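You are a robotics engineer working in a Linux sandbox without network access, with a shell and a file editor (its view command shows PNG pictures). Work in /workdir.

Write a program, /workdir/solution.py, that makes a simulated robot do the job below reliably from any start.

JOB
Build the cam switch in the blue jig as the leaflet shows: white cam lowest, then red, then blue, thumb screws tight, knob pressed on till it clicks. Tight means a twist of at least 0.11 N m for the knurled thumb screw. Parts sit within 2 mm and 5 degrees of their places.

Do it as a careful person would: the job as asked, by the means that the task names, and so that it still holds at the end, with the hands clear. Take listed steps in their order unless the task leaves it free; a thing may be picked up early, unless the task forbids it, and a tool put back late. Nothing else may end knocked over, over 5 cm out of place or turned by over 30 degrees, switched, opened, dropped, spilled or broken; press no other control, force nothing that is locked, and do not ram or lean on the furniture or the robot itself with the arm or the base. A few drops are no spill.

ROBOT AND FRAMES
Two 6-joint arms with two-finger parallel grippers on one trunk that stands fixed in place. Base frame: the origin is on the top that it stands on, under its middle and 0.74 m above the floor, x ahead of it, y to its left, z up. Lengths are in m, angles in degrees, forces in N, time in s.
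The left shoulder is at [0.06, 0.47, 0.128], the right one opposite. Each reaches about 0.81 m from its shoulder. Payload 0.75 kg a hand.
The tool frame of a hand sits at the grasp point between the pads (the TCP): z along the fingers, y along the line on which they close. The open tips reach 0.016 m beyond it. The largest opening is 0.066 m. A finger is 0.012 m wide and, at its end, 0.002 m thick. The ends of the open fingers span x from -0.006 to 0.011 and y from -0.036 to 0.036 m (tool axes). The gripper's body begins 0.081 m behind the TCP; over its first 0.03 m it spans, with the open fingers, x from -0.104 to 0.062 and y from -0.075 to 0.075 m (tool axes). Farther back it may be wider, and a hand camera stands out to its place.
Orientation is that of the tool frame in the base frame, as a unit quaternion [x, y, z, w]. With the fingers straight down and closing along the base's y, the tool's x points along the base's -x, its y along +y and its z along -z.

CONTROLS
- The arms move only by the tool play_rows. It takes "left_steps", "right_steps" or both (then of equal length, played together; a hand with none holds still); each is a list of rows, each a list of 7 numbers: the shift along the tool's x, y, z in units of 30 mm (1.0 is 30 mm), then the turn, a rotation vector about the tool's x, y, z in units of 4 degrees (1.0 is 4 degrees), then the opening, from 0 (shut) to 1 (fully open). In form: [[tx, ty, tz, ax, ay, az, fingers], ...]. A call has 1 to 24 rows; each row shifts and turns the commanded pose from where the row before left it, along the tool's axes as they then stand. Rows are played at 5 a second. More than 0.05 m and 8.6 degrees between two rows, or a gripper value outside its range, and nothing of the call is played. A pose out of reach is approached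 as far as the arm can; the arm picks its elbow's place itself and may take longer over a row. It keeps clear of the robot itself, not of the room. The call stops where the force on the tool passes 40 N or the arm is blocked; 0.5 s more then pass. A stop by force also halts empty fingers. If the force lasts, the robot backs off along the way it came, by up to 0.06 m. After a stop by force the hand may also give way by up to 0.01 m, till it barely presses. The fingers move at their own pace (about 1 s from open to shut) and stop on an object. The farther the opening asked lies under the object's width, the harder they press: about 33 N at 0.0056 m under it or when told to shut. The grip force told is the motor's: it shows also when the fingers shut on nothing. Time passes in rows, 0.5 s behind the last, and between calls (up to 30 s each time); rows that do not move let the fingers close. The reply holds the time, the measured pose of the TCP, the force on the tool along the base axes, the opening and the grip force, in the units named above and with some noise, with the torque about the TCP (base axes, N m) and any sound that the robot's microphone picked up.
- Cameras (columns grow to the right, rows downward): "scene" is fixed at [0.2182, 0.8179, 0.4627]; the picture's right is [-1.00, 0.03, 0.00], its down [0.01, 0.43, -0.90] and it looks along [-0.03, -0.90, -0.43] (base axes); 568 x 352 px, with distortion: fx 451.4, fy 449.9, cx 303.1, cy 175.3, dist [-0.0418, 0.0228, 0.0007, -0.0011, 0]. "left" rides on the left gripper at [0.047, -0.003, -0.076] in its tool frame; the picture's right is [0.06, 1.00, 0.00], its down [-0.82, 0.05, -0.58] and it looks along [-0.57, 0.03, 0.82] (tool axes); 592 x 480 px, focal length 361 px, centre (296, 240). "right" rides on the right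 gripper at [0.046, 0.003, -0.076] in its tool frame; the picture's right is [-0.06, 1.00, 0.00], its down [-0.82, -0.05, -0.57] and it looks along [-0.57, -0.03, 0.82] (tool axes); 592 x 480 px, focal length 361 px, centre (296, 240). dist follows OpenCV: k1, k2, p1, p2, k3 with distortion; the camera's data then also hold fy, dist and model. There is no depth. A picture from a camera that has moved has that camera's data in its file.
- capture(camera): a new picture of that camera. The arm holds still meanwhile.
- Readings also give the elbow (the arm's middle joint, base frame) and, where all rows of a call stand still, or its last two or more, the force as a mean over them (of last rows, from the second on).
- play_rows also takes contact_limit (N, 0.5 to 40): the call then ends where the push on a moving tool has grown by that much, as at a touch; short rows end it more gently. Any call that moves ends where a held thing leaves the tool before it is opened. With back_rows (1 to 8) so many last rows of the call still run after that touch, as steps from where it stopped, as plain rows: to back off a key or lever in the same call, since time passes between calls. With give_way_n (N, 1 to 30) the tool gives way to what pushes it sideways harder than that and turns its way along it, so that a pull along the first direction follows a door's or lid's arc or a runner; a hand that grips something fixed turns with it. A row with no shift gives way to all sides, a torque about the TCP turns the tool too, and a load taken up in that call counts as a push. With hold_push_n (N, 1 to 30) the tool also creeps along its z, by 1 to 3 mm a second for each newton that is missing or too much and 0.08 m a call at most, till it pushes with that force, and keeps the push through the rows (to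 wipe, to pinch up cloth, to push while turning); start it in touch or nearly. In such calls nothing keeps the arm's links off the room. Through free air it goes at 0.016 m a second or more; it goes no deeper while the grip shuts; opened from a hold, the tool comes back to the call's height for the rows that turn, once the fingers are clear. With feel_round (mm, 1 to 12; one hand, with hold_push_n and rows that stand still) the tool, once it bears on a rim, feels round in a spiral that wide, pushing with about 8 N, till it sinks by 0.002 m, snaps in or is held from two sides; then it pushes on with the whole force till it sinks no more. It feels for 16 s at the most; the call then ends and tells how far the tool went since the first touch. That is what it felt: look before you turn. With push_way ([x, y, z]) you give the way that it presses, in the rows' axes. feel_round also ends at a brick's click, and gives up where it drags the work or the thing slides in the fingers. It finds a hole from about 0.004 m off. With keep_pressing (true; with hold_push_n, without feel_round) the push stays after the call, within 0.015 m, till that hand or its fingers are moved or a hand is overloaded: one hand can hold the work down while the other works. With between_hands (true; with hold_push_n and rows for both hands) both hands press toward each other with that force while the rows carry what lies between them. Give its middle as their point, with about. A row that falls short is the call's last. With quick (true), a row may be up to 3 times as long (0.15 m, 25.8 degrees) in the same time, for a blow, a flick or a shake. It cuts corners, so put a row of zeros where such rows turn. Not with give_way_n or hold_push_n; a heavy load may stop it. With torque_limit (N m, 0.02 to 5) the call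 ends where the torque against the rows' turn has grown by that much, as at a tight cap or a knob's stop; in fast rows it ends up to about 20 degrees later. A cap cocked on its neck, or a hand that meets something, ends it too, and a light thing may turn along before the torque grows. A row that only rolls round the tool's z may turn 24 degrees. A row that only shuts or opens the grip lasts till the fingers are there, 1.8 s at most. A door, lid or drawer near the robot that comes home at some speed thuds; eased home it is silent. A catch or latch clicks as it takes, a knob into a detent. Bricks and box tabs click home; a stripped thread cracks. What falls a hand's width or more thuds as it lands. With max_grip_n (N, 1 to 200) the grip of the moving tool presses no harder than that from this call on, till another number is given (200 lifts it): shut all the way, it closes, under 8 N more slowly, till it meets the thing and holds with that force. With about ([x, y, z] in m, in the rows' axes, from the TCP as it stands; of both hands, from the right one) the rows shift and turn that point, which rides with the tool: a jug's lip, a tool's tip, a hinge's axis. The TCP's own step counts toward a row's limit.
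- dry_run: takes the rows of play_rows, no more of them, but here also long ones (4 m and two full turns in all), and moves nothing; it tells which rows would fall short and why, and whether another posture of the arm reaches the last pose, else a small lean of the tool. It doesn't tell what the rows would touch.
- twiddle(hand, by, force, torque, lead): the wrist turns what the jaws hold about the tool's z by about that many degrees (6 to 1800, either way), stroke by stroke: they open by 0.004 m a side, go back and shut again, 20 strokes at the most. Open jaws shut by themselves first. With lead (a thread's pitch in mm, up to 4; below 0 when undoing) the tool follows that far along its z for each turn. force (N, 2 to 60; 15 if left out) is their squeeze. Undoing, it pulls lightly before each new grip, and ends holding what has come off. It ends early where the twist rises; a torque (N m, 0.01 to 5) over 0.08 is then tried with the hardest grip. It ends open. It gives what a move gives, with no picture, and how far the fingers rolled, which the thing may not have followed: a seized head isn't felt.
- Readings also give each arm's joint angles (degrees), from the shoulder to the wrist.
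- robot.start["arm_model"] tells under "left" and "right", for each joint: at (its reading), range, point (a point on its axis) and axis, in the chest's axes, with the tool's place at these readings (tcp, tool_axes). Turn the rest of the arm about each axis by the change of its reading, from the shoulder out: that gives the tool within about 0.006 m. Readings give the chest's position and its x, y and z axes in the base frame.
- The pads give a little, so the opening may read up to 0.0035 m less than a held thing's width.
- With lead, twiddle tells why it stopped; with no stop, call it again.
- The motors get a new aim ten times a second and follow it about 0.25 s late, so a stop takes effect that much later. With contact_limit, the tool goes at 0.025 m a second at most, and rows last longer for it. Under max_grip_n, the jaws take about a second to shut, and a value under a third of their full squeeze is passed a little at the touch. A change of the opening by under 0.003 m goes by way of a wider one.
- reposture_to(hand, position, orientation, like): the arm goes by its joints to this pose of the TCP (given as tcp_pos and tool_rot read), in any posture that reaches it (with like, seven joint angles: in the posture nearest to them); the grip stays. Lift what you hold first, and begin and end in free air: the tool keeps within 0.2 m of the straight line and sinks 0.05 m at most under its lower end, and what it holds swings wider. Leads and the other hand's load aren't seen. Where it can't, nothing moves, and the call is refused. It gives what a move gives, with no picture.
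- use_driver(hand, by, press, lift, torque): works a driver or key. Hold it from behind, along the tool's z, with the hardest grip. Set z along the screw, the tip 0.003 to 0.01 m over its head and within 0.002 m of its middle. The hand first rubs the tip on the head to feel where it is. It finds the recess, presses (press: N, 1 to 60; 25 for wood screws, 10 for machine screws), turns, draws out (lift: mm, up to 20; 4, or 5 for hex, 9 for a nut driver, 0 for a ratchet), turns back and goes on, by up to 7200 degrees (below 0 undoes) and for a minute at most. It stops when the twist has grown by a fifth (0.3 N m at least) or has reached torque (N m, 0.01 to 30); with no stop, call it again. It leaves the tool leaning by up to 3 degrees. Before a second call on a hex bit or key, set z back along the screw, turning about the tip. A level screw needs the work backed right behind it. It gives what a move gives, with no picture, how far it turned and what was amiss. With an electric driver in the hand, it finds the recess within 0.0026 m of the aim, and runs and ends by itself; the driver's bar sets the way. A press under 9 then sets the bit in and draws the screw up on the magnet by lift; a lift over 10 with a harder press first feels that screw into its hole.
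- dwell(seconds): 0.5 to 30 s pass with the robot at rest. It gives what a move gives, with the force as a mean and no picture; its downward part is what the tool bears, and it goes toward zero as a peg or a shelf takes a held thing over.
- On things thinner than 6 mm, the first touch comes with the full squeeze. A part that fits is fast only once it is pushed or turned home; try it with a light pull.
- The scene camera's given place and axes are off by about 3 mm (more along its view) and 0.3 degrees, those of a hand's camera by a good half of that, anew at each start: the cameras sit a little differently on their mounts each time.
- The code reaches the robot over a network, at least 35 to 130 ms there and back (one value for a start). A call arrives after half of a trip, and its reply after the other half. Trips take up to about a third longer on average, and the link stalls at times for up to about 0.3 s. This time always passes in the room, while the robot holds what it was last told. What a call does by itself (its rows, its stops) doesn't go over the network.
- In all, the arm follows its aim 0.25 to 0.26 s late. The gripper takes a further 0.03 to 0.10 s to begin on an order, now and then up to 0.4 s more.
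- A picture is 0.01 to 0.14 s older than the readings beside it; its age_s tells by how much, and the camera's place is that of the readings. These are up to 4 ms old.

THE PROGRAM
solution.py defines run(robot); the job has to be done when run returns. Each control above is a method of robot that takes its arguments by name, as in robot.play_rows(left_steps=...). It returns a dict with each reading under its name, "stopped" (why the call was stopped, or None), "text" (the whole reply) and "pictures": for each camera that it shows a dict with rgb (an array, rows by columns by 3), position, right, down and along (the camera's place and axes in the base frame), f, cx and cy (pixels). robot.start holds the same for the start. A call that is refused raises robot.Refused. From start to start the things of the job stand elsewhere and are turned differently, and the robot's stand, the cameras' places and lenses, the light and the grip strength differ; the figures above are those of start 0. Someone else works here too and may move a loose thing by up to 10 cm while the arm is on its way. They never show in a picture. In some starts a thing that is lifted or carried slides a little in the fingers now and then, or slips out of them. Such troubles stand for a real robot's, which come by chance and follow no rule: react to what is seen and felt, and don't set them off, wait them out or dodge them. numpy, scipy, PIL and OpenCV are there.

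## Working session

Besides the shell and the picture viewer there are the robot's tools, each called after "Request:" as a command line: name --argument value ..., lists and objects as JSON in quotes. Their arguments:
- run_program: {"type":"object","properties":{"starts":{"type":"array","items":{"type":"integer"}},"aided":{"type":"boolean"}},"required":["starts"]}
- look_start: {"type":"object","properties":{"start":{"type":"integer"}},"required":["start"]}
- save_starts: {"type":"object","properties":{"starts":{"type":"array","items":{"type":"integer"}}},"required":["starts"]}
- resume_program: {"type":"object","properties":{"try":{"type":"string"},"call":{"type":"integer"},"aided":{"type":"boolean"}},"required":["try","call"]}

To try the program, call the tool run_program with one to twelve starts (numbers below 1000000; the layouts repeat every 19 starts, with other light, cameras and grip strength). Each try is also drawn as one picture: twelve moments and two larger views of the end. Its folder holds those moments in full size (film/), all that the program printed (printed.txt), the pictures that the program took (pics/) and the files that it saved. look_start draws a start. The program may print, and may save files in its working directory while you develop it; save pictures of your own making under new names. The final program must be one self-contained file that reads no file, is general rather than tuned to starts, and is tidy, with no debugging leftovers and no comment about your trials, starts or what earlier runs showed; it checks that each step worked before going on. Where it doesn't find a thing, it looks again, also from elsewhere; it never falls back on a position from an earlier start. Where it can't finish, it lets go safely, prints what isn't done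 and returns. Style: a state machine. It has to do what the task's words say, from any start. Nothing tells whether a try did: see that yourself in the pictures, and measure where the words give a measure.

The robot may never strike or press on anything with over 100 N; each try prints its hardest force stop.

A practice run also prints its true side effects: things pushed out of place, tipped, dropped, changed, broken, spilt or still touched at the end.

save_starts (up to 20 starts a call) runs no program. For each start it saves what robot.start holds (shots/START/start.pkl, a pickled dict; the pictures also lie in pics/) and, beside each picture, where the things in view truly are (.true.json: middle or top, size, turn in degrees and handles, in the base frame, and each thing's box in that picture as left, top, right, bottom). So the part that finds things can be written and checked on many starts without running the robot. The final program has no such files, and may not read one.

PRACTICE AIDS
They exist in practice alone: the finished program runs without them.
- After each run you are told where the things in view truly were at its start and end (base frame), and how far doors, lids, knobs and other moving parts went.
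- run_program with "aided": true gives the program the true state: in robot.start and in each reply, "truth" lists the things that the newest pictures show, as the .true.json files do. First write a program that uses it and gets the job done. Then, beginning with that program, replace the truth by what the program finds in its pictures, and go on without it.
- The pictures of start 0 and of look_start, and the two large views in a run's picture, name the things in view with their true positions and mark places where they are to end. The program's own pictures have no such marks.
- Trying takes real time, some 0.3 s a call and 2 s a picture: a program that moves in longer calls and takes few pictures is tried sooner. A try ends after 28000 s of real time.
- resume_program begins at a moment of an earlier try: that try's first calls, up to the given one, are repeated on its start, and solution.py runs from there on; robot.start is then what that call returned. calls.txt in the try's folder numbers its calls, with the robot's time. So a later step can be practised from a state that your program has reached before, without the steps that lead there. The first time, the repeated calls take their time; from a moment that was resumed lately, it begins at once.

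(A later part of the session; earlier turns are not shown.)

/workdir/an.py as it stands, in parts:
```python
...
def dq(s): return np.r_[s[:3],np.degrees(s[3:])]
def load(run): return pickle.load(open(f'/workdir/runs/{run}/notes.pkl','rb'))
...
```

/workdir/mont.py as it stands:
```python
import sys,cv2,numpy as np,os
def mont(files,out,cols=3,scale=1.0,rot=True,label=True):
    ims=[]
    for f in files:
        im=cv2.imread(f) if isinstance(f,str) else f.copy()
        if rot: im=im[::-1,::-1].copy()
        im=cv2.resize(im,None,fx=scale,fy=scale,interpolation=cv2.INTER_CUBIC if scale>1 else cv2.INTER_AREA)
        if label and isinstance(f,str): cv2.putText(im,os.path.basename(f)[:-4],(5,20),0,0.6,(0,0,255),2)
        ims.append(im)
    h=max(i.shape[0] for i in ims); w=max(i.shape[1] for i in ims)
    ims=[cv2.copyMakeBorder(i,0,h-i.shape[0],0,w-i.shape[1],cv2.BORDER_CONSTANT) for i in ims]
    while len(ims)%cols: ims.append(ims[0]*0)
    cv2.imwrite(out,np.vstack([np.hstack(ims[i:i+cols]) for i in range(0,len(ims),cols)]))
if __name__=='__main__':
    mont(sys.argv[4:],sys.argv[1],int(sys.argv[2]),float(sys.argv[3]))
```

Request:
run_program --starts '[9,4,17,13,18,10,14,3,0,12,15,6]' --aided true

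```text
start 9: the program ran to its end; ended at 1652 s after 943 calls; force stops 1, the hardest at 40 N; side effects: none; picture: runs/021_start9/film.png
truly, at the start (base frame, m): switch foot middle [0.209, -0.023, 0.014], turned 108.0 degrees; contact deck middle [0.259, -0.117, 0.012], turned 86.0 degrees; white cam middle [0.291, 0.072, 0.013], turned 94.0 degrees; contact bridge middle [0.236, 0.079, 0.007], turned 61.0 degrees; contact deck middle [0.156, -0.328, 0.012], turned 82.0 degrees; red cam middle [0.198, 0.226, 0.013], turned 39.0 degrees; contact bridge middle [0.224, 0.173, 0.007], turned 74.0 degrees; contact bridge middle [0.266, 0.113, 0.007], turned 86.0 degrees; contact deck middle [0.129, -0.139, 0.012], turned 60.0 degrees; blue cam middle [0.28, 0.15, 0.013], turned 148.0 degrees; contact bridge middle [0.159, 0.128, 0.007], turned 68.0 degrees; contact bridge middle [0.123, 0.167, 0.007], turned 107.0 degrees; detent housing middle [0.259, -0.251, 0.01], turned 89.0 degrees; star wheel middle [0.248, 0.277, 0.02], turned 79.0 degrees; front plate middle [0.005, -0.273, 0.007], turned 95.0 degrees; dial ring middle [0.155, 0.304, 0.005], turned 128.0 degrees
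truly, at the end (base frame, m): switch foot middle [0.11, -0.02, 0.03], turned 90.0 degrees; contact deck middle [0.11, -0.02, 0.081], turned 88.0 degrees; contact deck middle [0.11, -0.02, 0.045], turned 89.0 degrees; contact deck middle [0.11, -0.02, 0.063], turned 89.0 degrees; detent housing middle [0.11, -0.02, 0.097], turned 88.0 degrees; front plate middle [0.11, -0.02, 0.109], turned 88.0 degrees; dial ring middle [0.11, -0.021, 0.115], turned 88.0 degrees; knurled thumb screw middle [0.131, -0.041, 0.076], turned 122.0 degrees; knurled thumb screw middle [0.089, 0.001, 0.076], turned -63.0 degrees; bar knob middle [0.109, -0.02, 0.134], turned 88.0 degrees
['finish', 20]

start 4: the program did not end by itself; ended at 74 s after 47 calls; force stops 0; side effects: none; picture: runs/021_start4/film.png
truly, at the start (base frame, m): switch foot middle [0.259, -0.061, 0.014], turned 117.0 degrees; contact deck middle [0.227, -0.171, 0.012], turned 113.0 degrees; white cam middle [0.151, 0.054, 0.013], turned 108.0 degrees; contact bridge middle [0.264, 0.101, 0.007], turned 62.0 degrees; contact bridge middle [0.159, 0.11, 0.007], turned 103.0 degrees; contact deck middle [0.146, -0.315, 0.012], turned 63.0 degrees; red cam middle [0.277, 0.171, 0.013], turned 90.0 degrees; contact bridge middle [0.216, 0.102, 0.007], turned 86.0 degrees; contact bridge middle [0.044, 0.063, 0.007], turned 82.0 degrees; contact deck middle [0.014, -0.142, 0.012], turned 99.0 degrees; blue cam middle [0.223, 0.256, 0.013], turned -169.0 degrees; contact bridge middle [0.188, 0.143, 0.007], turned 112.0 degrees; contact bridge middle [0.12, 0.239, 0.007], turned 70.0 degrees; detent housing middle [0.237, -0.302, 0.01], turned 102.0 degrees; star wheel middle [0.271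, 0.29, 0.02], turned 87.0 degrees; front plate middle [-0.056, -0.243, 0.007], turned 78.0 degrees
truly, at the end (base frame, m): switch foot middle [0.259, -0.061, 0.014], turned 117.0 degrees; contact deck middle [0.227, -0.171, 0.012], turned 113.0 degrees; white cam middle [0.151, 0.054, 0.013], turned 108.0 degrees; contact bridge middle [0.264, 0.101, 0.007], turned 62.0 degrees; contact bridge middle [0.159, 0.11, 0.007], turned 103.0 degrees; contact deck middle [0.146, -0.315, 0.012], turned 63.0 degrees; red cam middle [0.277, 0.171, 0.013], turned 90.0 degrees; contact bridge middle [0.216, 0.102, 0.007], turned 86.0 degrees; contact bridge middle [0.044, 0.063, 0.007], turned 82.0 degrees; contact deck middle [0.014, -0.142, 0.012], turned 99.0 degrees; blue cam middle [0.223, 0.256, 0.013], turned -169.0 degrees; contact bridge middle [0.188, 0.143, 0.007], turned 112.0 degrees; contact bridge middle [0.12, 0.239, 0.007], turned 70.0 degrees; detent housing middle [0.237, -0.302, 0.01], turned 102.0 degrees; star wheel middle [0.271, 0.29, 0.02], turned 87.0 degrees; front plate middle [-0.056, -0.243, 0.007], turned 78.0 degrees

start 17: the program did not end by itself; ended at 95 s after 46 calls; force stops 0; side effects: none; picture: runs/021_start17/film.png
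truly, at the start (base frame, m): switch foot middle [0.224, -0.036, 0.014], turned 80.0 degrees; contact deck middle [0.157, -0.149, 0.012], turned 69.0 degrees; white cam middle [0.272, 0.092, 0.013], turned 106.0 degrees; contact bridge middle [0.269, 0.05, 0.007], turned 70.0 degrees; contact bridge middle [0.103, 0.09, 0.007], turned 49.0 degrees; contact deck middle [0.162, -0.325, 0.012], turned 135.0 degrees; red cam middle [0.179, 0.22, 0.013], turned 96.0 degrees; contact bridge middle [0.15, 0.057, 0.007], turned 85.0 degrees; contact bridge middle [0.045, 0.082, 0.007], turned 109.0 degrees; contact deck middle [0.064, -0.215, 0.012], turned 117.0 degrees; blue cam middle [0.282, 0.143, 0.013], turned 165.0 degrees; contact bridge middle [0.153, 0.09, 0.007], turned 89.0 degrees; contact bridge middle [0.147, 0.137, 0.007], turned 103.0 degrees; detent housing middle [0.26, -0.291, 0.01], turned 118.0 degrees; star wheel middle [0.236, 0.272, 0.02], turned 140.0 degrees; front plate middle [-0.067, -0.247, 0.007], turned 86.0 degrees
truly, at the end (base frame, m): switch foot middle [0.224, -0.036, 0.014], turned 80.0 degrees; contact deck middle [0.157, -0.149, 0.012], turned 69.0 degrees; white cam middle [0.272, 0.092, 0.013], turned 106.0 degrees; contact bridge middle [0.269, 0.05, 0.007], turned 70.0 degrees; contact bridge middle [0.103, 0.09, 0.007], turned 49.0 degrees; contact deck middle [0.162, -0.325, 0.012], turned 135.0 degrees; red cam middle [0.179, 0.22, 0.013], turned 96.0 degrees; contact bridge middle [0.15, 0.057, 0.007], turned 85.0 degrees; contact bridge middle [0.045, 0.082, 0.007], turned 109.0 degrees; contact deck middle [0.064, -0.215, 0.012], turned 117.0 degrees; blue cam middle [0.282, 0.143, 0.013], turned 165.0 degrees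; contact bridge middle [0.153, 0.09, 0.007], turned 89.0 degrees; contact bridge middle [0.147, 0.137, 0.007], turned 103.0 degrees; detent housing middle [0.26, -0.291, 0.01], turned 118.0 degrees; star wheel middle [0.236, 0.272, 0.02], turned 140.0 degrees; front plate middle [-0.067, -0.247, 0.007], turned 86.0 degrees

start 13: the program did not end by itself; ended at 24 s after 22 calls; force stops 0; side effects: none; picture: runs/021_start13/film.png
truly, at the start (base frame, m): switch foot middle [0.066, 0.11, 0.014], turned -77.0 degrees; contact deck middle [0.04, 0.208, 0.012], turned -93.0 degrees; white cam middle [0.136, 0.076, 0.013], turned -93.0 degrees; contact bridge middle [-0.015, 0.084, 0.007], turned -90.0 degrees; contact bridge middle [0.213, -0.003, 0.007], turned -77.0 degrees; contact deck middle [0.142, 0.357, 0.012], turned -104.0 degrees; red cam middle [0.037, -0.095, 0.013], turned -103.0 degrees; contact bridge middle [0.162, -0.004, 0.007], turned -70.0 degrees; contact bridge middle [0.095, -0.022, 0.007], turned -76.0 degrees; contact deck middle [0.225, 0.192, 0.012], turned -105.0 degrees; blue cam middle [0.11, -0.075, 0.013], turned 12.0 degrees; contact bridge middle [0.159, -0.047, 0.007], turned -80.0 degrees; contact bridge middle [0.099, -0.168, 0.007], turned -98.0 degrees; detent housing middle [-0.002, 0.337, 0.01], turned -101.0 degrees; star wheel middle [0.023, -0.22, 0.02], turned -42.0 degrees; front plate middle [0.239, 0.374, 0.007], turned -116.0 degrees
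truly, at the end (base frame, m): switch foot middle [0.066, 0.11, 0.014], turned -77.0 degrees; contact deck middle [0.04, 0.208, 0.012], turned -93.0 degrees; white cam middle [0.136, 0.076, 0.013], turned -93.0 degrees; contact bridge middle [-0.015, 0.084, 0.007], turned -90.0 degrees; contact bridge middle [0.213, -0.003, 0.007], turned -77.0 degrees; contact deck middle [0.142, 0.357, 0.012], turned -104.0 degrees; red cam middle [0.037, -0.095, 0.013], turned -103.0 degrees; contact bridge middle [0.162, -0.004, 0.007], turned -70.0 degrees; contact bridge middle [0.095, -0.022, 0.007], turned -76.0 degrees; contact deck middle [0.225, 0.192, 0.012], turned -105.0 degrees; blue cam middle [0.11, -0.075, 0.013], turned 12.0 degrees; contact bridge middle [0.159, -0.047, 0.007], turned -80.0 degrees; contact bridge middle [0.099, -0.168, 0.007], turned -98.0 degrees; detent housing middle [-0.002, 0.337, 0.01], turned -101.0 degrees; star wheel middle [0.023, -0.22, 0.02], turned -42.0 degrees; front plate middle [0.239, 0.374, 0.007], turned -116.0 degrees

start 18: the program ran to its end; ended at 1636 s after 969 calls; force stops 0; side effects: none; picture: runs/021_start18/film.png
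truly, at the start (base frame, m): switch foot middle [0.106, 0.004, 0.014], turned -71.0 degrees; contact deck middle [0.059, 0.114, 0.012], turned -96.0 degrees; white cam middle [-0.007, -0.151, 0.013], turned -82.0 degrees; contact bridge middle [0.015, -0.07, 0.007], turned -75.0 degrees; contact bridge middle [0.12, -0.072, 0.007], turned -119.0 degrees; contact deck middle [0.153, 0.136, 0.012], turned -71.0 degrees; red cam middle [0.092, -0.196, 0.013], turned -134.0 degrees; contact bridge middle [0.142, -0.136, 0.007], turned -110.0 degrees; contact bridge middle [0.209, -0.108, 0.007], turned -65.0 degrees; contact deck middle [0.236, 0.16, 0.012], turned -88.0 degrees; blue cam middle [-0.023, -0.276, 0.013], turned -15.0 degrees; contact bridge middle [0.033, -0.161, 0.007], turned -54.0 degrees; contact bridge middle [0.193, -0.278, 0.007], turned -80.0 degrees; detent housing middle [0.158, 0.248, 0.01], turned -90.0 degrees; star wheel middle [-0.012, -0.332, 0.02], turned -47.0 degrees; front plate middle [0.281, 0.274, 0.007], turned -117.0 degrees
truly, at the end (base frame, m): switch foot middle [0.19, -0.03, 0.03], turned -90.0 degrees; contact deck middle [0.189, -0.03, 0.064], turned -91.0 degrees; contact deck middle [0.19, -0.03, 0.045], turned -90.0 degrees; contact deck middle [0.19, -0.03, 0.082], turned -91.0 degrees; detent housing middle [0.19, -0.03, 0.098], turned -91.0 degrees; star wheel middle [0.19, -0.031, 0.111], turned -93.0 degrees; front plate middle [0.19, -0.03, 0.109], turned 88.0 degrees; dial ring middle [0.19, -0.031, 0.116], turned -92.0 degrees; knurled thumb screw middle [0.169, -0.009, 0.077], turned -24.0 degrees; knurled thumb screw middle [0.211, -0.051, 0.076], turned -44.0 degrees; bar knob middle [0.191, -0.031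, 0.135], turned -92.0 degrees; leaflet middle [0.46, -0.095, 0.133], turned -107.0 degrees
['finish', 20]

start 10: the program ran to its end; ended at 1955 s after 1096 calls; force stops 0; side effects: none; picture: runs/021_start10/film.png
truly, at the start (base frame, m): switch foot middle [0.038, 0.14, 0.014], turned -113.0 degrees; contact deck middle [0.151, 0.158, 0.012], turned -120.0 degrees; white cam middle [0.071, -0.041, 0.013], turned -39.0 degrees; contact bridge middle [0.205, -0.075, 0.007], turned -114.0 degrees; contact bridge middle [0.154, -0.101, 0.007], turned -110.0 degrees; contact deck middle [0.135, 0.293, 0.012], turned -85.0 degrees; red cam middle [0.16, -0.162, 0.013], turned -143.0 degrees; contact bridge middle [0.119, -0.047, 0.007], turned -56.0 degrees; contact bridge middle [0.032, -0.086, 0.007], turned -85.0 degrees; contact deck middle [0.269, 0.119, 0.012], turned -70.0 degrees; blue cam middle [0.022, -0.187, 0.013], turned -53.0 degrees; contact bridge middle [0.078, -0.236, 0.007], turned -81.0 degrees; contact bridge middle [0.103, -0.152, 0.007], turned -66.0 degrees; detent housing middle [0.037, 0.28, 0.01], turned -102.0 degrees; star wheel middle [-0.014, -0.267, 0.02], turned -67.0 degrees; front plate middle [0.343, 0.31, 0.007], turned -90.0 degrees
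truly, at the end (base frame, m): switch foot middle [0.19, 0.02, 0.03], turned -90.0 degrees; contact deck middle [0.19, 0.021, 0.064], turned -90.0 degrees; contact deck middle [0.19, 0.021, 0.045], turned -90.0 degrees; contact deck middle [0.19, 0.021, 0.082], turned -91.0 degrees; detent housing middle [0.19, 0.02, 0.098], turned -91.0 degrees; star wheel middle [0.191, 0.019, 0.111], turned -93.0 degrees; front plate middle [0.191, 0.02, 0.109], turned 88.0 degrees; dial ring middle [0.19, 0.02, 0.116], turned -92.0 degrees; knurled thumb screw middle [0.169, 0.041, 0.077], turned -119.0 degrees; knurled thumb screw middle [0.211, 0.0, 0.076], turned 142.0 degrees; bar knob middle [0.191, 0.019, 0.134], turned -92.0 degrees
['finish', 20]

start 14: the program ran to its end; ended at 1793 s after 1033 calls; force stops 0; side effects: none; picture: runs/021_start14/film.png
truly, at the start (base frame, m): switch foot middle [0.209, -0.057, 0.014], turned 95.0 degrees; contact deck middle [0.158, -0.182, 0.012], turned 59.0 degrees; white cam middle [0.326, 0.026, 0.013], turned 120.0 degrees; contact bridge middle [0.21, 0.101, 0.007], turned 109.0 degrees; contact bridge middle [0.268, 0.018, 0.007], turned 120.0 degrees; contact deck middle [0.117, -0.307, 0.012], turned 95.0 degrees; red cam middle [0.163, 0.052, 0.013], turned 60.0 degrees; contact bridge middle [0.218, 0.032, 0.007], turned 82.0 degrees; contact bridge middle [0.072, 0.07, 0.007], turned 110.0 degrees; contact deck middle [0.04, -0.146, 0.012], turned 124.0 degrees; blue cam middle [0.217, 0.236, 0.013], turned 131.0 degrees; contact bridge middle [0.151, 0.094, 0.007], turned 87.0 degrees; contact bridge middle [0.121, 0.183, 0.007], turned 105.0 degrees; detent housing middle [0.274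, -0.161, 0.01], turned 57.0 degrees; star wheel middle [0.162, 0.353, 0.02], turned 83.0 degrees; front plate middle [0.031, -0.286, 0.007], turned 68.0 degrees
truly, at the end (base frame, m): switch foot middle [0.11, -0.02, 0.03], turned 90.0 degrees; contact deck middle [0.11, -0.021, 0.064], turned 90.0 degrees; contact deck middle [0.111, -0.02, 0.046], turned 90.0 degrees; contact deck middle [0.11, -0.021, 0.082], turned 90.0 degrees; detent housing middle [0.11, -0.021, 0.098], turned 89.0 degrees; front plate middle [0.11, -0.021, 0.109], turned 89.0 degrees; dial ring middle [0.11, -0.02, 0.116], turned 89.0 degrees; knurled thumb screw middle [0.131, -0.041, 0.077], turned 128.0 degrees; knurled thumb screw middle [0.09, 0.0, 0.076], turned 93.0 degrees; bar knob middle [0.11, -0.02, 0.134], turned -92.0 degrees
['finish', 20]

start 3: the program ran to its end; ended at 1837 s after 1025 calls; force stops 0; side effects: none; picture: runs/021_start3/film.png
truly, at the start (base frame, m): switch foot middle [0.048, 0.156, 0.014], turned -68.0 degrees; contact deck middle [0.15, 0.199, 0.012], turned -97.0 degrees; white cam middle [-0.008, -0.083, 0.013], turned -102.0 degrees; contact bridge middle [0.259, -0.071, 0.007], turned -121.0 degrees; contact deck middle [0.128, 0.306, 0.012], turned -66.0 degrees; red cam middle [0.121, -0.033, 0.013], turned -97.0 degrees; contact bridge middle [0.169, -0.084, 0.007], turned -119.0 degrees; contact deck middle [0.251, 0.122, 0.012], turned -50.0 degrees; blue cam middle [-0.018, -0.13, 0.013], turned -36.0 degrees; detent housing middle [0.036, 0.286, 0.01], turned -73.0 degrees; star wheel middle [0.05, -0.28, 0.02], turned -54.0 degrees; front plate middle [0.237, 0.262, 0.007], turned -96.0 degrees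; dial ring middle [0.207, -0.31, 0.005], turned -79.0 degrees; knurled thumb screw middle [0.251, -0.121, 0.054], turned -90.0 degrees; knurled thumb screw middle [0.251, -0.169, 0.054], turned -90.0 degrees; bar knob middle [0.308, -0.278, 0.014], turned -57.0 degrees
truly, at the end (base frame, m): switch foot middle [0.19, 0.02, 0.03], turned -90.0 degrees; contact deck middle [0.189, 0.02, 0.064], turned -90.0 degrees; contact deck middle [0.189, 0.02, 0.045], turned -90.0 degrees; contact deck middle [0.189, 0.02, 0.082], turned -91.0 degrees; detent housing middle [0.19, 0.02, 0.098], turned -91.0 degrees; star wheel middle [0.191, 0.019, 0.111], turned -93.0 degrees; front plate middle [0.19, 0.019, 0.109], turned -91.0 degrees; dial ring middle [0.19, 0.019, 0.116], turned -91.0 degrees; knurled thumb screw middle [0.169, 0.041, 0.077], turned -2.0 degrees; knurled thumb screw middle [0.21, -0.001, 0.076], turned -95.0 degrees; bar knob middle [0.191, 0.019, 0.135], turned -92.0 degrees
['finish', 20]

start 0: the program ran to its end; ended at 1719 s after 998 calls; force stops 0; side effects: none; picture: runs/021_start0/film.png
truly, at the start (base frame, m): switch foot middle [0.183, -0.086, 0.014], turned 89.0 degrees; contact deck middle [0.175, -0.185, 0.012], turned 73.0 degrees; white cam middle [0.254, 0.0, 0.013], turned 81.0 degrees; contact bridge middle [0.204, -0.018, 0.007], turned 70.0 degrees; contact bridge middle [0.262, 0.074, 0.007], turned 55.0 degrees; contact deck middle [0.087, -0.296, 0.012], turned 94.0 degrees; red cam middle [0.303, 0.023, 0.013], turned 92.0 degrees; contact bridge middle [0.199, 0.116, 0.007], turned 118.0 degrees; contact bridge middle [0.186, 0.174, 0.007], turned 83.0 degrees; contact deck middle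 [0.001, -0.157, 0.012], turned 82.0 degrees; blue cam middle [0.313, 0.126, 0.013], turned -177.0 degrees; contact bridge middle [0.142, 0.166, 0.007], turned 109.0 degrees; contact bridge middle [0.153, 0.248, 0.007], turned 54.0 degrees; detent housing middle [0.296, -0.182, 0.01], turned 75.0 degrees; star wheel middle [0.295, 0.268, 0.02], turned 87.0 degrees; front plate middle [-0.022, -0.256, 0.007], turned 86.0 degrees
truly, at the end (base frame, m): switch foot middle [0.11, -0.02, 0.03], turned 90.0 degrees; contact deck middle [0.11, -0.02, 0.064], turned 89.0 degrees; contact deck middle [0.11, -0.02, 0.045], turned 90.0 degrees; contact deck middle [0.11, -0.021, 0.081], turned 89.0 degrees; detent housing middle [0.11, -0.02, 0.097], turned 89.0 degrees; front plate middle [0.11, -0.02, 0.109], turned 88.0 degrees; dial ring middle [0.11, -0.02, 0.115], turned 88.0 degrees; knurled thumb screw middle [0.131, -0.041, 0.077], turned -30.0 degrees; knurled thumb screw middle [0.089, 0.0, 0.076], turned -163.0 degrees; bar knob middle [0.109, -0.019, 0.134], turned -92.0 degrees
['finish', 20]

start 12: the program ran to its end; ended at 1791 s after 956 calls; force stops 0; side effects: none; picture: runs/021_start12/film.png
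truly, at the start (base frame, m): switch foot middle [0.001, 0.162, 0.014], turned -79.0 degrees; contact deck middle [0.145, 0.166, 0.012], turned -96.0 degrees; white cam middle [0.012, -0.105, 0.013], turned -63.0 degrees; contact bridge middle [0.128, -0.008, 0.007], turned -115.0 degrees; contact bridge middle [0.255, -0.017, 0.007], turned -87.0 degrees; contact deck middle [0.175, 0.3, 0.012], turned -51.0 degrees; red cam middle [0.131, -0.131, 0.013], turned -91.0 degrees; contact bridge middle [0.106, -0.076, 0.007], turned -87.0 degrees; contact bridge middle [0.176, -0.128, 0.007], turned -78.0 degrees; contact deck middle [0.271, 0.073, 0.012], turned -72.0 degrees; blue cam middle [0.078, -0.161, 0.013], turned -47.0 degrees; contact bridge middle [0.146, -0.27, 0.007], turned -87.0 degrees; contact bridge middle [0.146, -0.192, 0.007], turned -64.0 degrees; detent housing middle [0.016, 0.272, 0.01], turned -76.0 degrees; star wheel middle [-0.006, -0.282, 0.02], turned -72.0 degrees; front plate middle [0.27, 0.317, 0.007], turned -115.0 degrees
truly, at the end (base frame, m): switch foot middle [0.19, 0.02, 0.03], turned -90.0 degrees; contact deck middle [0.189, 0.02, 0.046], turned -90.0 degrees; contact deck middle [0.189, 0.02, 0.064], turned -90.0 degrees; contact deck middle [0.189, 0.02, 0.082], turned 90.0 degrees; detent housing middle [0.19, 0.02, 0.098], turned -90.0 degrees; star wheel middle [0.191, 0.02, 0.111], turned -97.0 degrees; front plate middle [0.19, 0.019, 0.11], turned 90.0 degrees; dial ring middle [0.068, -0.279, 0.005], turned -22.0 degrees; knurled thumb screw middle [0.259, -0.017, 0.006], turned -3.0 degrees; knurled thumb screw middle [0.211, -0.001, 0.076], turned 61.0 degrees; bar knob middle [0.336, -0.163, 0.014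], turned -92.0 degrees; leaflet middle [0.447, 0.158, 0.133], turned -86.0 degrees
Not done: screw, dial ring, knob
['finish', 17]

start 15: the program did not end by itself; ended at 75 s after 47 calls; force stops 0; side effects: none; picture: runs/021_start15/film.png
truly, at the start (base frame, m): switch foot middle [0.3, -0.042, 0.014], turned 101.0 degrees; contact deck middle [0.193, -0.154, 0.012], turned 82.0 degrees; white cam middle [0.228, -0.038, 0.013], turned 120.0 degrees; contact bridge middle [0.226, 0.006, 0.007], turned 73.0 degrees; contact bridge middle [0.127, 0.097, 0.007], turned 103.0 degrees; contact deck middle [0.149, -0.241, 0.012], turned 104.0 degrees; red cam middle [0.275, 0.133, 0.013], turned 94.0 degrees; contact bridge middle [0.109, 0.215, 0.007], turned 93.0 degrees; contact bridge middle [0.273, 0.059, 0.007], turned 86.0 degrees; contact deck middle [0.053, -0.144, 0.012], turned 110.0 degrees; blue cam middle [0.215, 0.254, 0.013], turned 171.0 degrees; contact bridge middle [0.194, 0.207, 0.007], turned 86.0 degrees; contact bridge middle [0.179, 0.15, 0.007], turned 58.0 degrees; detent housing middle [0.282, -0.183, 0.01], turned 70.0 degrees; star wheel middle [0.301, 0.274, 0.02], turned 129.0 degrees; front plate middle [0.045, -0.276, 0.007], turned 111.0 degrees
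truly, at the end (base frame, m): switch foot middle [0.3, -0.042, 0.014], turned 101.0 degrees; contact deck middle [0.193, -0.154, 0.012], turned 82.0 degrees; white cam middle [0.228, -0.038, 0.013], turned 120.0 degrees; contact bridge middle [0.226, 0.006, 0.007], turned 73.0 degrees; contact bridge middle [0.127, 0.097, 0.007], turned 103.0 degrees; contact deck middle [0.149, -0.241, 0.012], turned 104.0 degrees; red cam middle [0.275, 0.133, 0.013], turned 94.0 degrees; contact bridge middle [0.109, 0.215, 0.007], turned 93.0 degrees; contact bridge middle [0.273, 0.059, 0.007], turned 86.0 degrees; contact deck middle [0.053, -0.144, 0.012], turned 110.0 degrees; blue cam middle [0.215, 0.254, 0.013], turned 171.0 degrees; contact bridge middle [0.194, 0.207, 0.007], turned 86.0 degrees; contact bridge middle [0.179, 0.15, 0.007], turned 58.0 degrees; detent housing middle [0.282, -0.183, 0.01], turned 70.0 degrees; star wheel middle [0.301, 0.274, 0.02], turned 129.0 degrees; front plate middle [0.045, -0.276, 0.007], turned 111.0 degrees

start 6: the program did not end by itself; ended at 76 s after 46 calls; force stops 0; side effects: none; picture: runs/021_start6/film.png
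truly, at the start (base frame, m): switch foot middle [0.287, -0.039, 0.014], turned 91.0 degrees; contact deck middle [0.236, -0.149, 0.012], turned 82.0 degrees; white cam middle [0.173, -0.042, 0.013], turned 123.0 degrees; contact bridge middle [0.189, 0.067, 0.007], turned 102.0 degrees; contact bridge middle [0.17, 0.113, 0.007], turned 57.0 degrees; contact deck middle [0.171, -0.234, 0.012], turned 87.0 degrees; red cam middle [0.173, 0.022, 0.013], turned 85.0 degrees; contact bridge middle [0.285, 0.108, 0.007], turned 78.0 degrees; contact bridge middle [0.259, 0.031, 0.007], turned 70.0 degrees; contact deck middle [-0.002, -0.169, 0.012], turned 67.0 degrees; blue cam middle [0.154, 0.181, 0.013], turned 133.0 degrees; contact bridge middle [0.233, 0.129, 0.007], turned 86.0 degrees; contact bridge middle [0.058, 0.246, 0.007], turned 90.0 degrees; detent housing middle [0.278, -0.247, 0.01], turned 60.0 degrees; star wheel middle [0.317, 0.271, 0.02], turned 127.0 degrees; front plate middle [0.041, -0.296, 0.007], turned 51.0 degrees
truly, at the end (base frame, m): switch foot middle [0.287, -0.039, 0.014], turned 91.0 degrees; contact deck middle [0.236, -0.149, 0.012], turned 82.0 degrees; white cam middle [0.173, -0.042, 0.013], turned 123.0 degrees; contact bridge middle [0.189, 0.067, 0.007], turned 102.0 degrees; contact bridge middle [0.17, 0.113, 0.007], turned 57.0 degrees; contact deck middle [0.171, -0.234, 0.012], turned 87.0 degrees; red cam middle [0.173, 0.022, 0.013], turned 85.0 degrees; contact bridge middle [0.285, 0.108, 0.007], turned 78.0 degrees; contact bridge middle [0.259, 0.031, 0.007], turned 70.0 degrees; contact deck middle [-0.002, -0.169, 0.012], turned 67.0 degrees; blue cam middle [0.154, 0.181, 0.013], turned 133.0 degrees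; contact bridge middle [0.233, 0.129, 0.007], turned 86.0 degrees; contact bridge middle [0.058, 0.246, 0.007], turned 90.0 degrees; detent housing middle [0.278, -0.247, 0.01], turned 60.0 degrees; star wheel middle [0.317, 0.271, 0.02], turned 127.0 degrees; front plate middle [0.041, -0.296, 0.007], turned 51.0 degrees
```

```bash
cd /workdir; for s in 4 17 13 15 6; do echo $s; ls runs/021_start$s; tail -3 runs/021_start$s/printed.txt; tail -2 runs/021_start$s/calls.txt; done; free -m; cat /sys/fs/cgroup/memory.max /sys/fs/cgroup/memory.events 2>/dev/null; nproc
```

```text
4
calls.txt
film
film.png
pics
printed.txt
solution.py
46 68.5 s dry_run
47 74.4 s play_rows
17
calls.txt
film
film.png
pics
printed.txt
solution.py
45 89.6 s dry_run
46 95.2 s play_rows
13
calls.txt
film
film.png
pics
printed.txt
solution.py
21 24.0 s play_rows
22 24.1 s capture
15
calls.txt
film
film.png
pics
printed.txt
solution.py
46 74.5 s play_rows
47 74.6 s capture
6
calls.txt
film
film.png
pics
printed.txt
solution.py
45 70.9 s dry_run
46 76.2 s play_rows
               total        used        free      shared  buff/cache   available
Mem:            3987         390        3621          13         199        3597
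Swap:              0           0           0
2
```

```bash
cd /workdir && python -c "
import cv2,numpy as np,glob
rows=[]
for s in (18,12):
    fs=sorted(glob.glob(f'runs/021_start{s}/film/*.png')); print([f.split('/')[-1] for f in fs])
    rows.append(np.hstack([cv2.imread(fs[0]),cv2.imread(fs[11])]))
cv2.imwrite('v/a.png',np.vstack(rows))
"
```

```text
['00_0s.png', '01_39s.png', '02_119s.png', '03_182s.png', '04_259s.png', '05_406s.png', '06_558s.png', '07_859s.png', '08_1003s.png', '09_1171s.png', '10_1445s.png', '11_1636s.png']
['00_0s.png', '01_55s.png', '02_97s.png', '03_173s.png', '04_276s.png', '05_395s.png', '06_629s.png', '07_823s.png', '08_1015s.png', '09_1256s.png', '10_1470s.png', '11_1791s.png']
```

View /workdir/v/a.png

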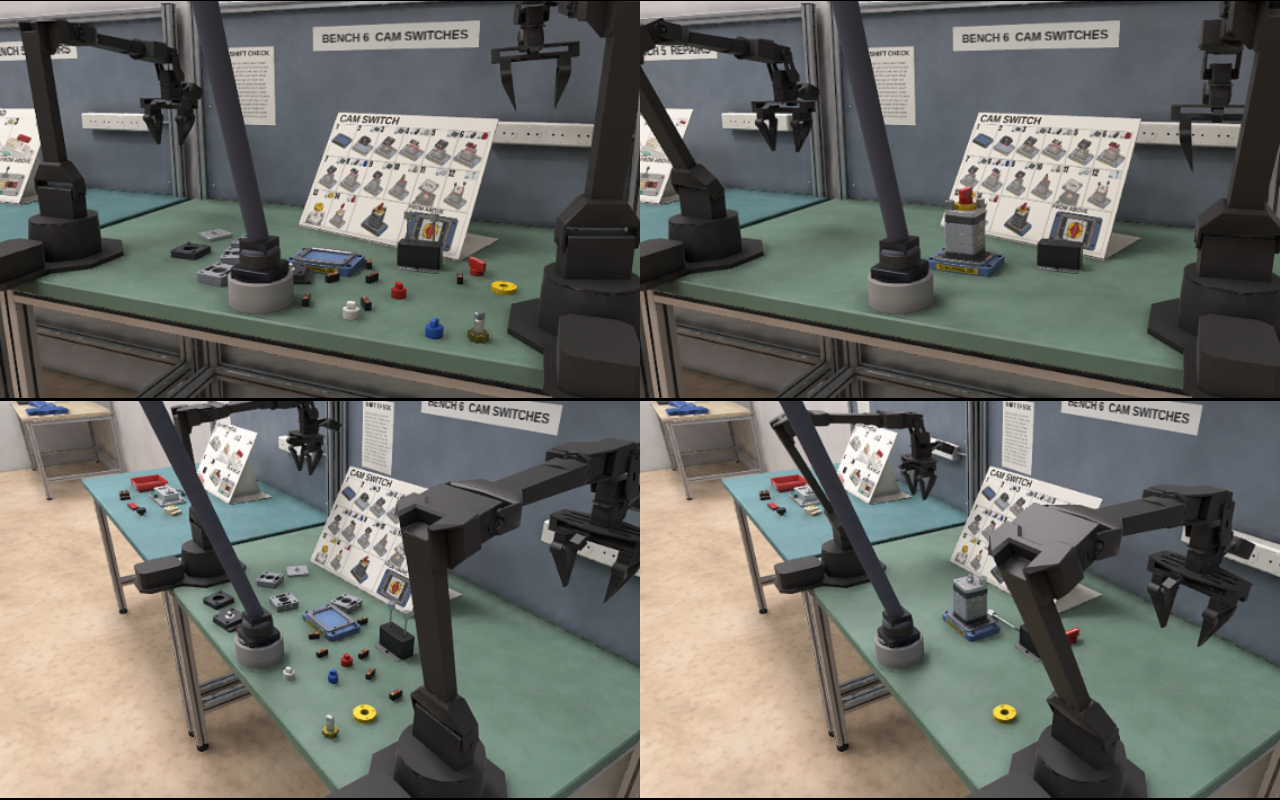

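```bash
cd /workdir && export OMP_NUM_THREADS=1; python an.py 021_start9 19-19 -v| cut -c1-700; python - <<'E'
from an import *
for s in (9,18,10,14,3,0,12):
    N,C=load(f'021_start{s}')
    for k in (16,17):
        S=[n for n in N if n[3]=='stroke' and n[1]==k]; R=[n for n in N if n[3]=='range' and n[1]==k]
        if not S: continue
        print(s,k,'range',np.round(R[0][4:6]),'n',len(S),'off',np.abs([n[7] for n in S]).max(0),' '.join(f'{n[4]}:{n[6]:.0f}/{n[9]:.2f}{"T" if "orque" in n[10] or n[10] else ""}' for n in S[-6:]))
    for n in N:
        if n[3]=='state' and n[0]=='let_go': print('   let_go at step',n[1])
    print('   ',[(n[4],round(n[5],1)) for n in N if n[3]=='press'])
E
```

```text
[19 choose t1599 c912] cost 109.0 left knob at [ 82. 245.] tilt 0 w12.4 o24.4
[19 approach t1599 c914]
[19 grasp t1606 c917] s0[ 1.  -0.3 -0.   0.5 -0.   0.1] s0[ 1.  -0.3 -0.   0.5 -0.   0.1] stopped stopped in row 3 (left hand): the force on the tool passed its limit at 40 N (the readings are from after the stop); the commanded pose is now the measured one [] sink33.2>43.4F-6 sink30.2>36.3F4 grip 11.1 28.5 [ 5.1 -0.8 -3.1  0.  -1.4  0.1]
[19 lift t1618 c922] #924held 0.75/199[ 0.4 -0.2  0.8  0.  -0.9  0. ]
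[19 bring t1620 c924] #928held 0.80/199[-0.   0.1  0.1  0.1  0.   0. ] #928stack 0.67/1606[ 0.8 -0.4 -1.1  0.  -0.8 -0. ]
[19 align t1629 c929] #930held 0.79/199[-0.   0.1  0.1  0.1  0.1 -0. ] #930stack 0.66/1584[ 0.4 -0.6 -0.9 -0.1 -0.8 -0.1] s0[ 0.4 -0.5  0.   0.1 -0.1 -0.1] s0[ 0.4 -0.5  0.   0.1 -0.1 -0.1]
[19 insert t1629 c930] sink126.8>126.9F2 sink124.6>126.6F11 sink122.3>120.6F6 inserted 0.8 5
[19 press t1635 c933]
[19 release t1635 c933]
[19 check t1642 c938] #939stack 0.74/2121[ 0.3 -0.6 -1.   0.  -0.8  0. ] #939placed 0.78/276[ 0.1  0.1 -0.  -0.1  0.6  0.2]
9 16 range [-88. 156.] n 22 off [3.3 1.9 3. ] 200:57/0.00 200:57/0.06 15:243/0.02 200:56/0.04 200:56/0.18 200:31/-0.07T
9 17 range [-104.  154.] n 13 off [0.8 1.4 2.8] 15:257/0.11 15:257/0.07 15:6/-0.02T 200:56/0.11 200:56/0.20 200:3/-0.15T
    []
18 16 range [-103.  155.] n 17 off [1.7 1.3 3. ] 200:57/0.10 15:258/-0.06 15:248/-0.03T 200:55/0.23 200:55/0.25 200:25/0.00T
18 17 range [-97. 161.] n 11 off [2.  1.  2.3] 15:257/0.05 15:257/0.06 15:81/-0.10T 200:56/0.12 200:56/0.14 200:37/-0.06T
   let_go at step 11
    []
10 16 range [-91. 153.] n 18 off [2.9 1.1 3.6] 200:57/0.02 15:243/0.09 15:243/-0.04 200:20/-0.01T 200:57/0.06 200:3/-0.17T
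10 17 range [-85. 158.] n 23 off [0.8 0.9 5.2] 200:56/0.13 200:56/0.16 15:4/-0.09T 200:56/0.13 200:56/0.20 200:3/-0.08T
    []
14 16 range [-155.   74.] n 18 off [2.  1.9 3.2] 200:57/0.08 200:57/0.11 15:11/0.13T 200:51/-0.04T 200:30/-0.08T 200:25/-0.05T
14 17 range [-99. 159.] n 16 off [1.5 2.2 4.8] 200:57/0.10 200:57/0.08 15:6/-0.09T 200:56/0.15 200:56/0.20 200:16/-0.05T
    [('snap', np.float64(120.1))]
3 16 range [-86. 157.] n 18 off [1.4 0.8 2.5] 200:57/0.05 15:243/0.02 15:56/-0.06T 200:56/0.20 200:2/-0.08T 200:2/-0.10T
3 17 range [-101.  157.] n 19 off [10.   3.8  2.9] 200:57/0.09 200:56/0.10 15:8/-0.04T 200:56/0.13 200:56/0.14 200:47/-0.04T
    []
0 16 range [-158.   71.] n 18 off [0.9 1.6 5.9] 200:57/-0.16 15:229/0.11 15:163/-0.02T 200:56/0.09 200:57/0.09 200:10/-0.08T
0 17 range [-103.  155.] n 11 off [1.2 0.9 4.6] 15:257/0.15 15:256/0.17 15:60/0.04T 200:56/0.10 200:53/-0.12T 200:27/-0.07T
    []
12 16 range [-85. 158.] n 13 off [2.8 0.9 4.1] 15:243/0.03 15:242/0.06 15:61/-0.07T 200:38/-0.05T 200:57/0.09 200:18/-0.04T
   let_go at step 1
    []
```

```bash
cd /workdir && export OMP_NUM_THREADS=1; python - <<'E'
from an import *
N,C=load('021_start9')
for i in range(914,923):
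    n,k,r=C[i]; print(i+1,n,len(k.get('left_steps',[])),np.array(k['left_steps'])[:,:3].sum(0)*30 if 'left_steps' in k else '',r.get('time'),r.get('left_tcp_pos'),r.get('left_wrist_force'),r.get('left_gripper_width'),r.get('left_joint angles'),[(t['centre'],t['yaw']) for t in r.get('truth',[]) if t['name']=='bar knob'])
print([ (n[4],n[8],dq(n[11])) for n in N if n[3]=='fit' and n[1]==19 and n[4]=='near'])
for s,k in ((3,17),(9,16),(0,16),(14,16)):
    N,C=load(f'021_start{s}'); line=''
    for n in [n for n in N if n[3]=='stroke' and n[1]==k]:
        T=[t for t in C[n[2]-1][2].get('truth',[]) if 'screw' in t['name'] and abs(t['centre'][2]-0.078)<0.006]
        T=sorted(T,key=lambda t:np.hypot(*(np.array(t['centre'][:2])-C[n[2]-1][2][[h for h in('left','right') if h+'_steps' in C[n[2]-1][1]][0]+'_tcp_pos'][:2])))[:1]
        line+=f' {n[4]}/{n[5]}:{n[6]:.0f}{"T" if n[10] else ""}>'+(f'{T[0]["yaw"]:.0f}@{T[0]["centre"][2]*1000:.0f}' if T else '-')
    print(s,k,line)
E
```

```text
915 dry_run 14 [125.7 168.8 105.7] None None None None None []
916 play_rows 15 [127.7 170.4 103.7] 1606.3 [0.0748, 0.2428, 0.0787] [1.5, -9.6, 0.9] 0.0662 [82.2, -18.3, 0.0, 139.1, 5.5, 57.2, 88.2] []
917 capture 0  None None None None None []
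918 play_rows 6 [-2.5 -5.8 31.2] 1612.3 [0.0766, 0.2345, 0.051] [0.7, -1.3, 4.5] 0.0242 [82.6, -15.5, 0.0, 143.2, 5.5, 46.3, 88.5] []
919 capture 0  None None None None None []
920 play_rows 3 [-1.   5.4 16. ] 1614.5 [0.0763, 0.2362, 0.0423] [-0.4, -4.0, -6.3] 0.0289 [82.7, -12.7, 0.0, 142.7, 5.5, 46.8, 88.7] []
921 play_rows 3 [-1.   3.4 10.8] 1616.5 [0.0762, 0.2371, 0.0352] [-0.2, 0.9, 4.1] 0.0248 [82.7, -11.0, 0.0, 142.7, 5.5, 46.2, 88.6] []
922 play_rows 1 [0. 0. 0.] 1617.8 [0.0761, 0.2374, 0.0342] [0.7, 4.7, 1.5] 0.0111 [82.7, -10.8, 0.0, 142.7, 5.5, 46.2, 88.7] []
923 play_rows 6 [  4.8 -11.2 -38.8] 1619.8 [0.0751, 0.2328, 0.0681] [-0.6, -1.3, -7.5] 0.0111 [82.8, -16.3, 0.0, 139.9, 5.4, 52.4, 88.9] []
[('near', 0.7404130636397992, array([ 0.2, -0.2,  0.1, -0. , -0.4,  0.1]))]
3 17  15/0.06:257>-71@77 15/0.06:257>-93@81 15/0.06:257>5@80 15/0.06:188T>-174@79 200/0.18:57>119@81 200/0.18:57>49@81 200/0.12:57>-7@79 15/0.06:62T>-48@79 200/0.18:56>-112@80 200/0.18:56>-168@79 200/0.12:56>136@80 15/0.06:170T>-36@78 200/0.18:56>-85@79 200/0.18:57>-141@79 200/0.12:56>163@79 15/0.06:8T>155@77 200/0.18:56>99@78 200/0.18:56>43@78 200/0.12:47T>-3@77
9 16  15/0.06:243>- 15/0.06:243>- 15/0.06:243>- 15/0.06:243>- 15/0.06:243>- 15/0.06:243>- 15/0.06:243>- 15/0.06:243>- 15/0.06:243>- 15/0.06:243>- 15/0.06:132T>- 200/0.18:57>- 200/0.18:57>- 200/0.12:57>- 15/0.06:133T>- 200/0.18:36T>- 200/0.18:57>- 200/0.12:57>- 15/0.06:243>- 200/0.18:56>- 200/0.18:56>- 200/0.12:31T>-
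0 16  15/0.06:229>- 15/0.06:229>- 15/0.06:229>- 15/0.06:229>- 15/0.06:229>- 15/0.06:229>- 15/0.06:229>- 15/0.06:229>- 15/0.06:229>- 15/0.06:189T>- 200/0.18:57>- 200/0.18:57>- 200/0.12:57>- 15/0.06:229>- 15/0.06:163T>- 200/0.18:56>- 200/0.18:57>- 200/0.12:10T>-
14 16  15/0.06:228>- 15/0.06:228>- 15/0.06:228>- 15/0.06:228>- 15/0.06:228>- 15/0.06:228>- 15/0.06:229>- 15/0.06:229>- 15/0.06:229>- 15/0.06:228>- 15/0.06:7T>- 200/0.18:57>- 200/0.18:57>- 200/0.12:57>- 15/0.06:11T>- 200/0.18:51T>- 200/0.18:30T>- 200/0.12:25T>-
```

```bash
cd /workdir && export OMP_NUM_THREADS=1; cat > sk.py <<'E'
from an import *
for r in sorted(glob.glob(f'runs/{sys.argv[1]}_start*/notes.pkl')):
  N,C=load(r.split('/')[1])
  for k in (16,17):
    line='';last=None;hand=''
    for n in [n for n in N if n[3]=='stroke' and n[1]==k]:
        hand=[h for h in('left','right') if h+'_steps' in C[n[2]-1][1]][0]; R=C[n[2]-1][2]
        T=[t for t in R.get('truth',[]) if 'screw' in t['name'] and np.hypot(*(np.array(t['centre'][:2])-R[hand+'_tcp_pos'][:2]))<0.028]
        y=T[0]['yaw'] if T else None; d='-' if y is None or last is None else f'{(last-y+20)%360-20:.0f}'; last=y
        line+=f' {"s" if n[4]<100 else "H" if n[5]>0.15 else "t"}{n[6]:.0f}{"T" if "orque" in str(R["stopped"]) else "!" if R["stopped"] else ""}/{d}'
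    if line: print(r[5:-10],k,hand,line)
E
python sk.py 021
```

```text
021_start0 16 left  s229/- s229/- s229/- s229/- s229/- s229/- s229/- s229/- s229/- s189T/- H57/- H57/- t57/- s229/- s163!/- H56/- H57/- t10T/-
021_start0 17 left  s257/- s258/- s257/- s257/- s258/- s257/- s256/- s60T/- H56/- H53T/- t27T/-
021_start10 16 right  s243/- s243/- s243/- s243/- s243/- s242/- s242/- s242/- s242/- s194T/- H56/- H57/- t57/- s243/- s243/- H20!/- H57/- t3T/-
021_start10 17 right  s94T/- H57/- H57/- t57/- s243/- s243/- s9T/- H57/- H57/- t57/- s6T/- H57/- H56/- t57/- s243/- s89T/- H56/- H56/- t56/- s4T/- H56/- H56/- t3T/-
021_start12 16 right  s243/- s243/- s243/- s243/- s243/- s243/- s243/- s243/- s242/- s61T/- H38T/- H57/- t18T/-
021_start14 16 left  s228/- s228/- s228/- s228/- s228/- s228/- s229/- s229/- s229/- s228/- s7T/- H57/- H57/- t57/- s11T/- H51T/- H30T/- t25T/-
021_start14 17 left  s258/- s257/- s257/- s258/- s112T/- H57/- H57/- t56/- s199T/- H57/- H57/- t57/- s6T/- H56/- H56/- t16T/-
021_start18 16 right  s257/- s257/- s257/- s257/- s257/- s257/- s257/- s258/- s235T/- H57/- H57/- t57/- s258/- s248T/- H55/- H55/- t25T/-
021_start18 17 right  s257/- s257/- s257/- s257/- s257/- s257/- s257/- s81T/- H56/- H56/- t37T/-
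021_start3 16 right  s243/- s243/240 s243/239 s243/239 s243/238 s243/239 s242/239 s242/240 s242/239 s90T/87 H56/54 H57/29 t57/71 s243/13 s56T/6 H56/1 H2T/3 t2T/0
021_start3 17 right  s257/- s257/308 s257/262 s188T/179 H57/67 H57/70 t57/56 s62T/41 H56/64 H56/56 t56/56 s170T/172 H56/49 H57/56 t56/56 s8T/8 H56/56 H56/56 t47T/46
021_start9 16 left  s243/- s243/- s243/- s243/- s243/- s243/- s243/- s243/- s243/- s243/- s132T/- H57/- H57/- t57/- s133T/- H36T/- H57/- t57/- s243/- H56/- H56/- t31T/-
021_start9 17 left  s258/- s257/- s258/- s257/- s258/- s257/- s257/- s257/- s257/- s6T/- H56/- H56/- t3T/-
```

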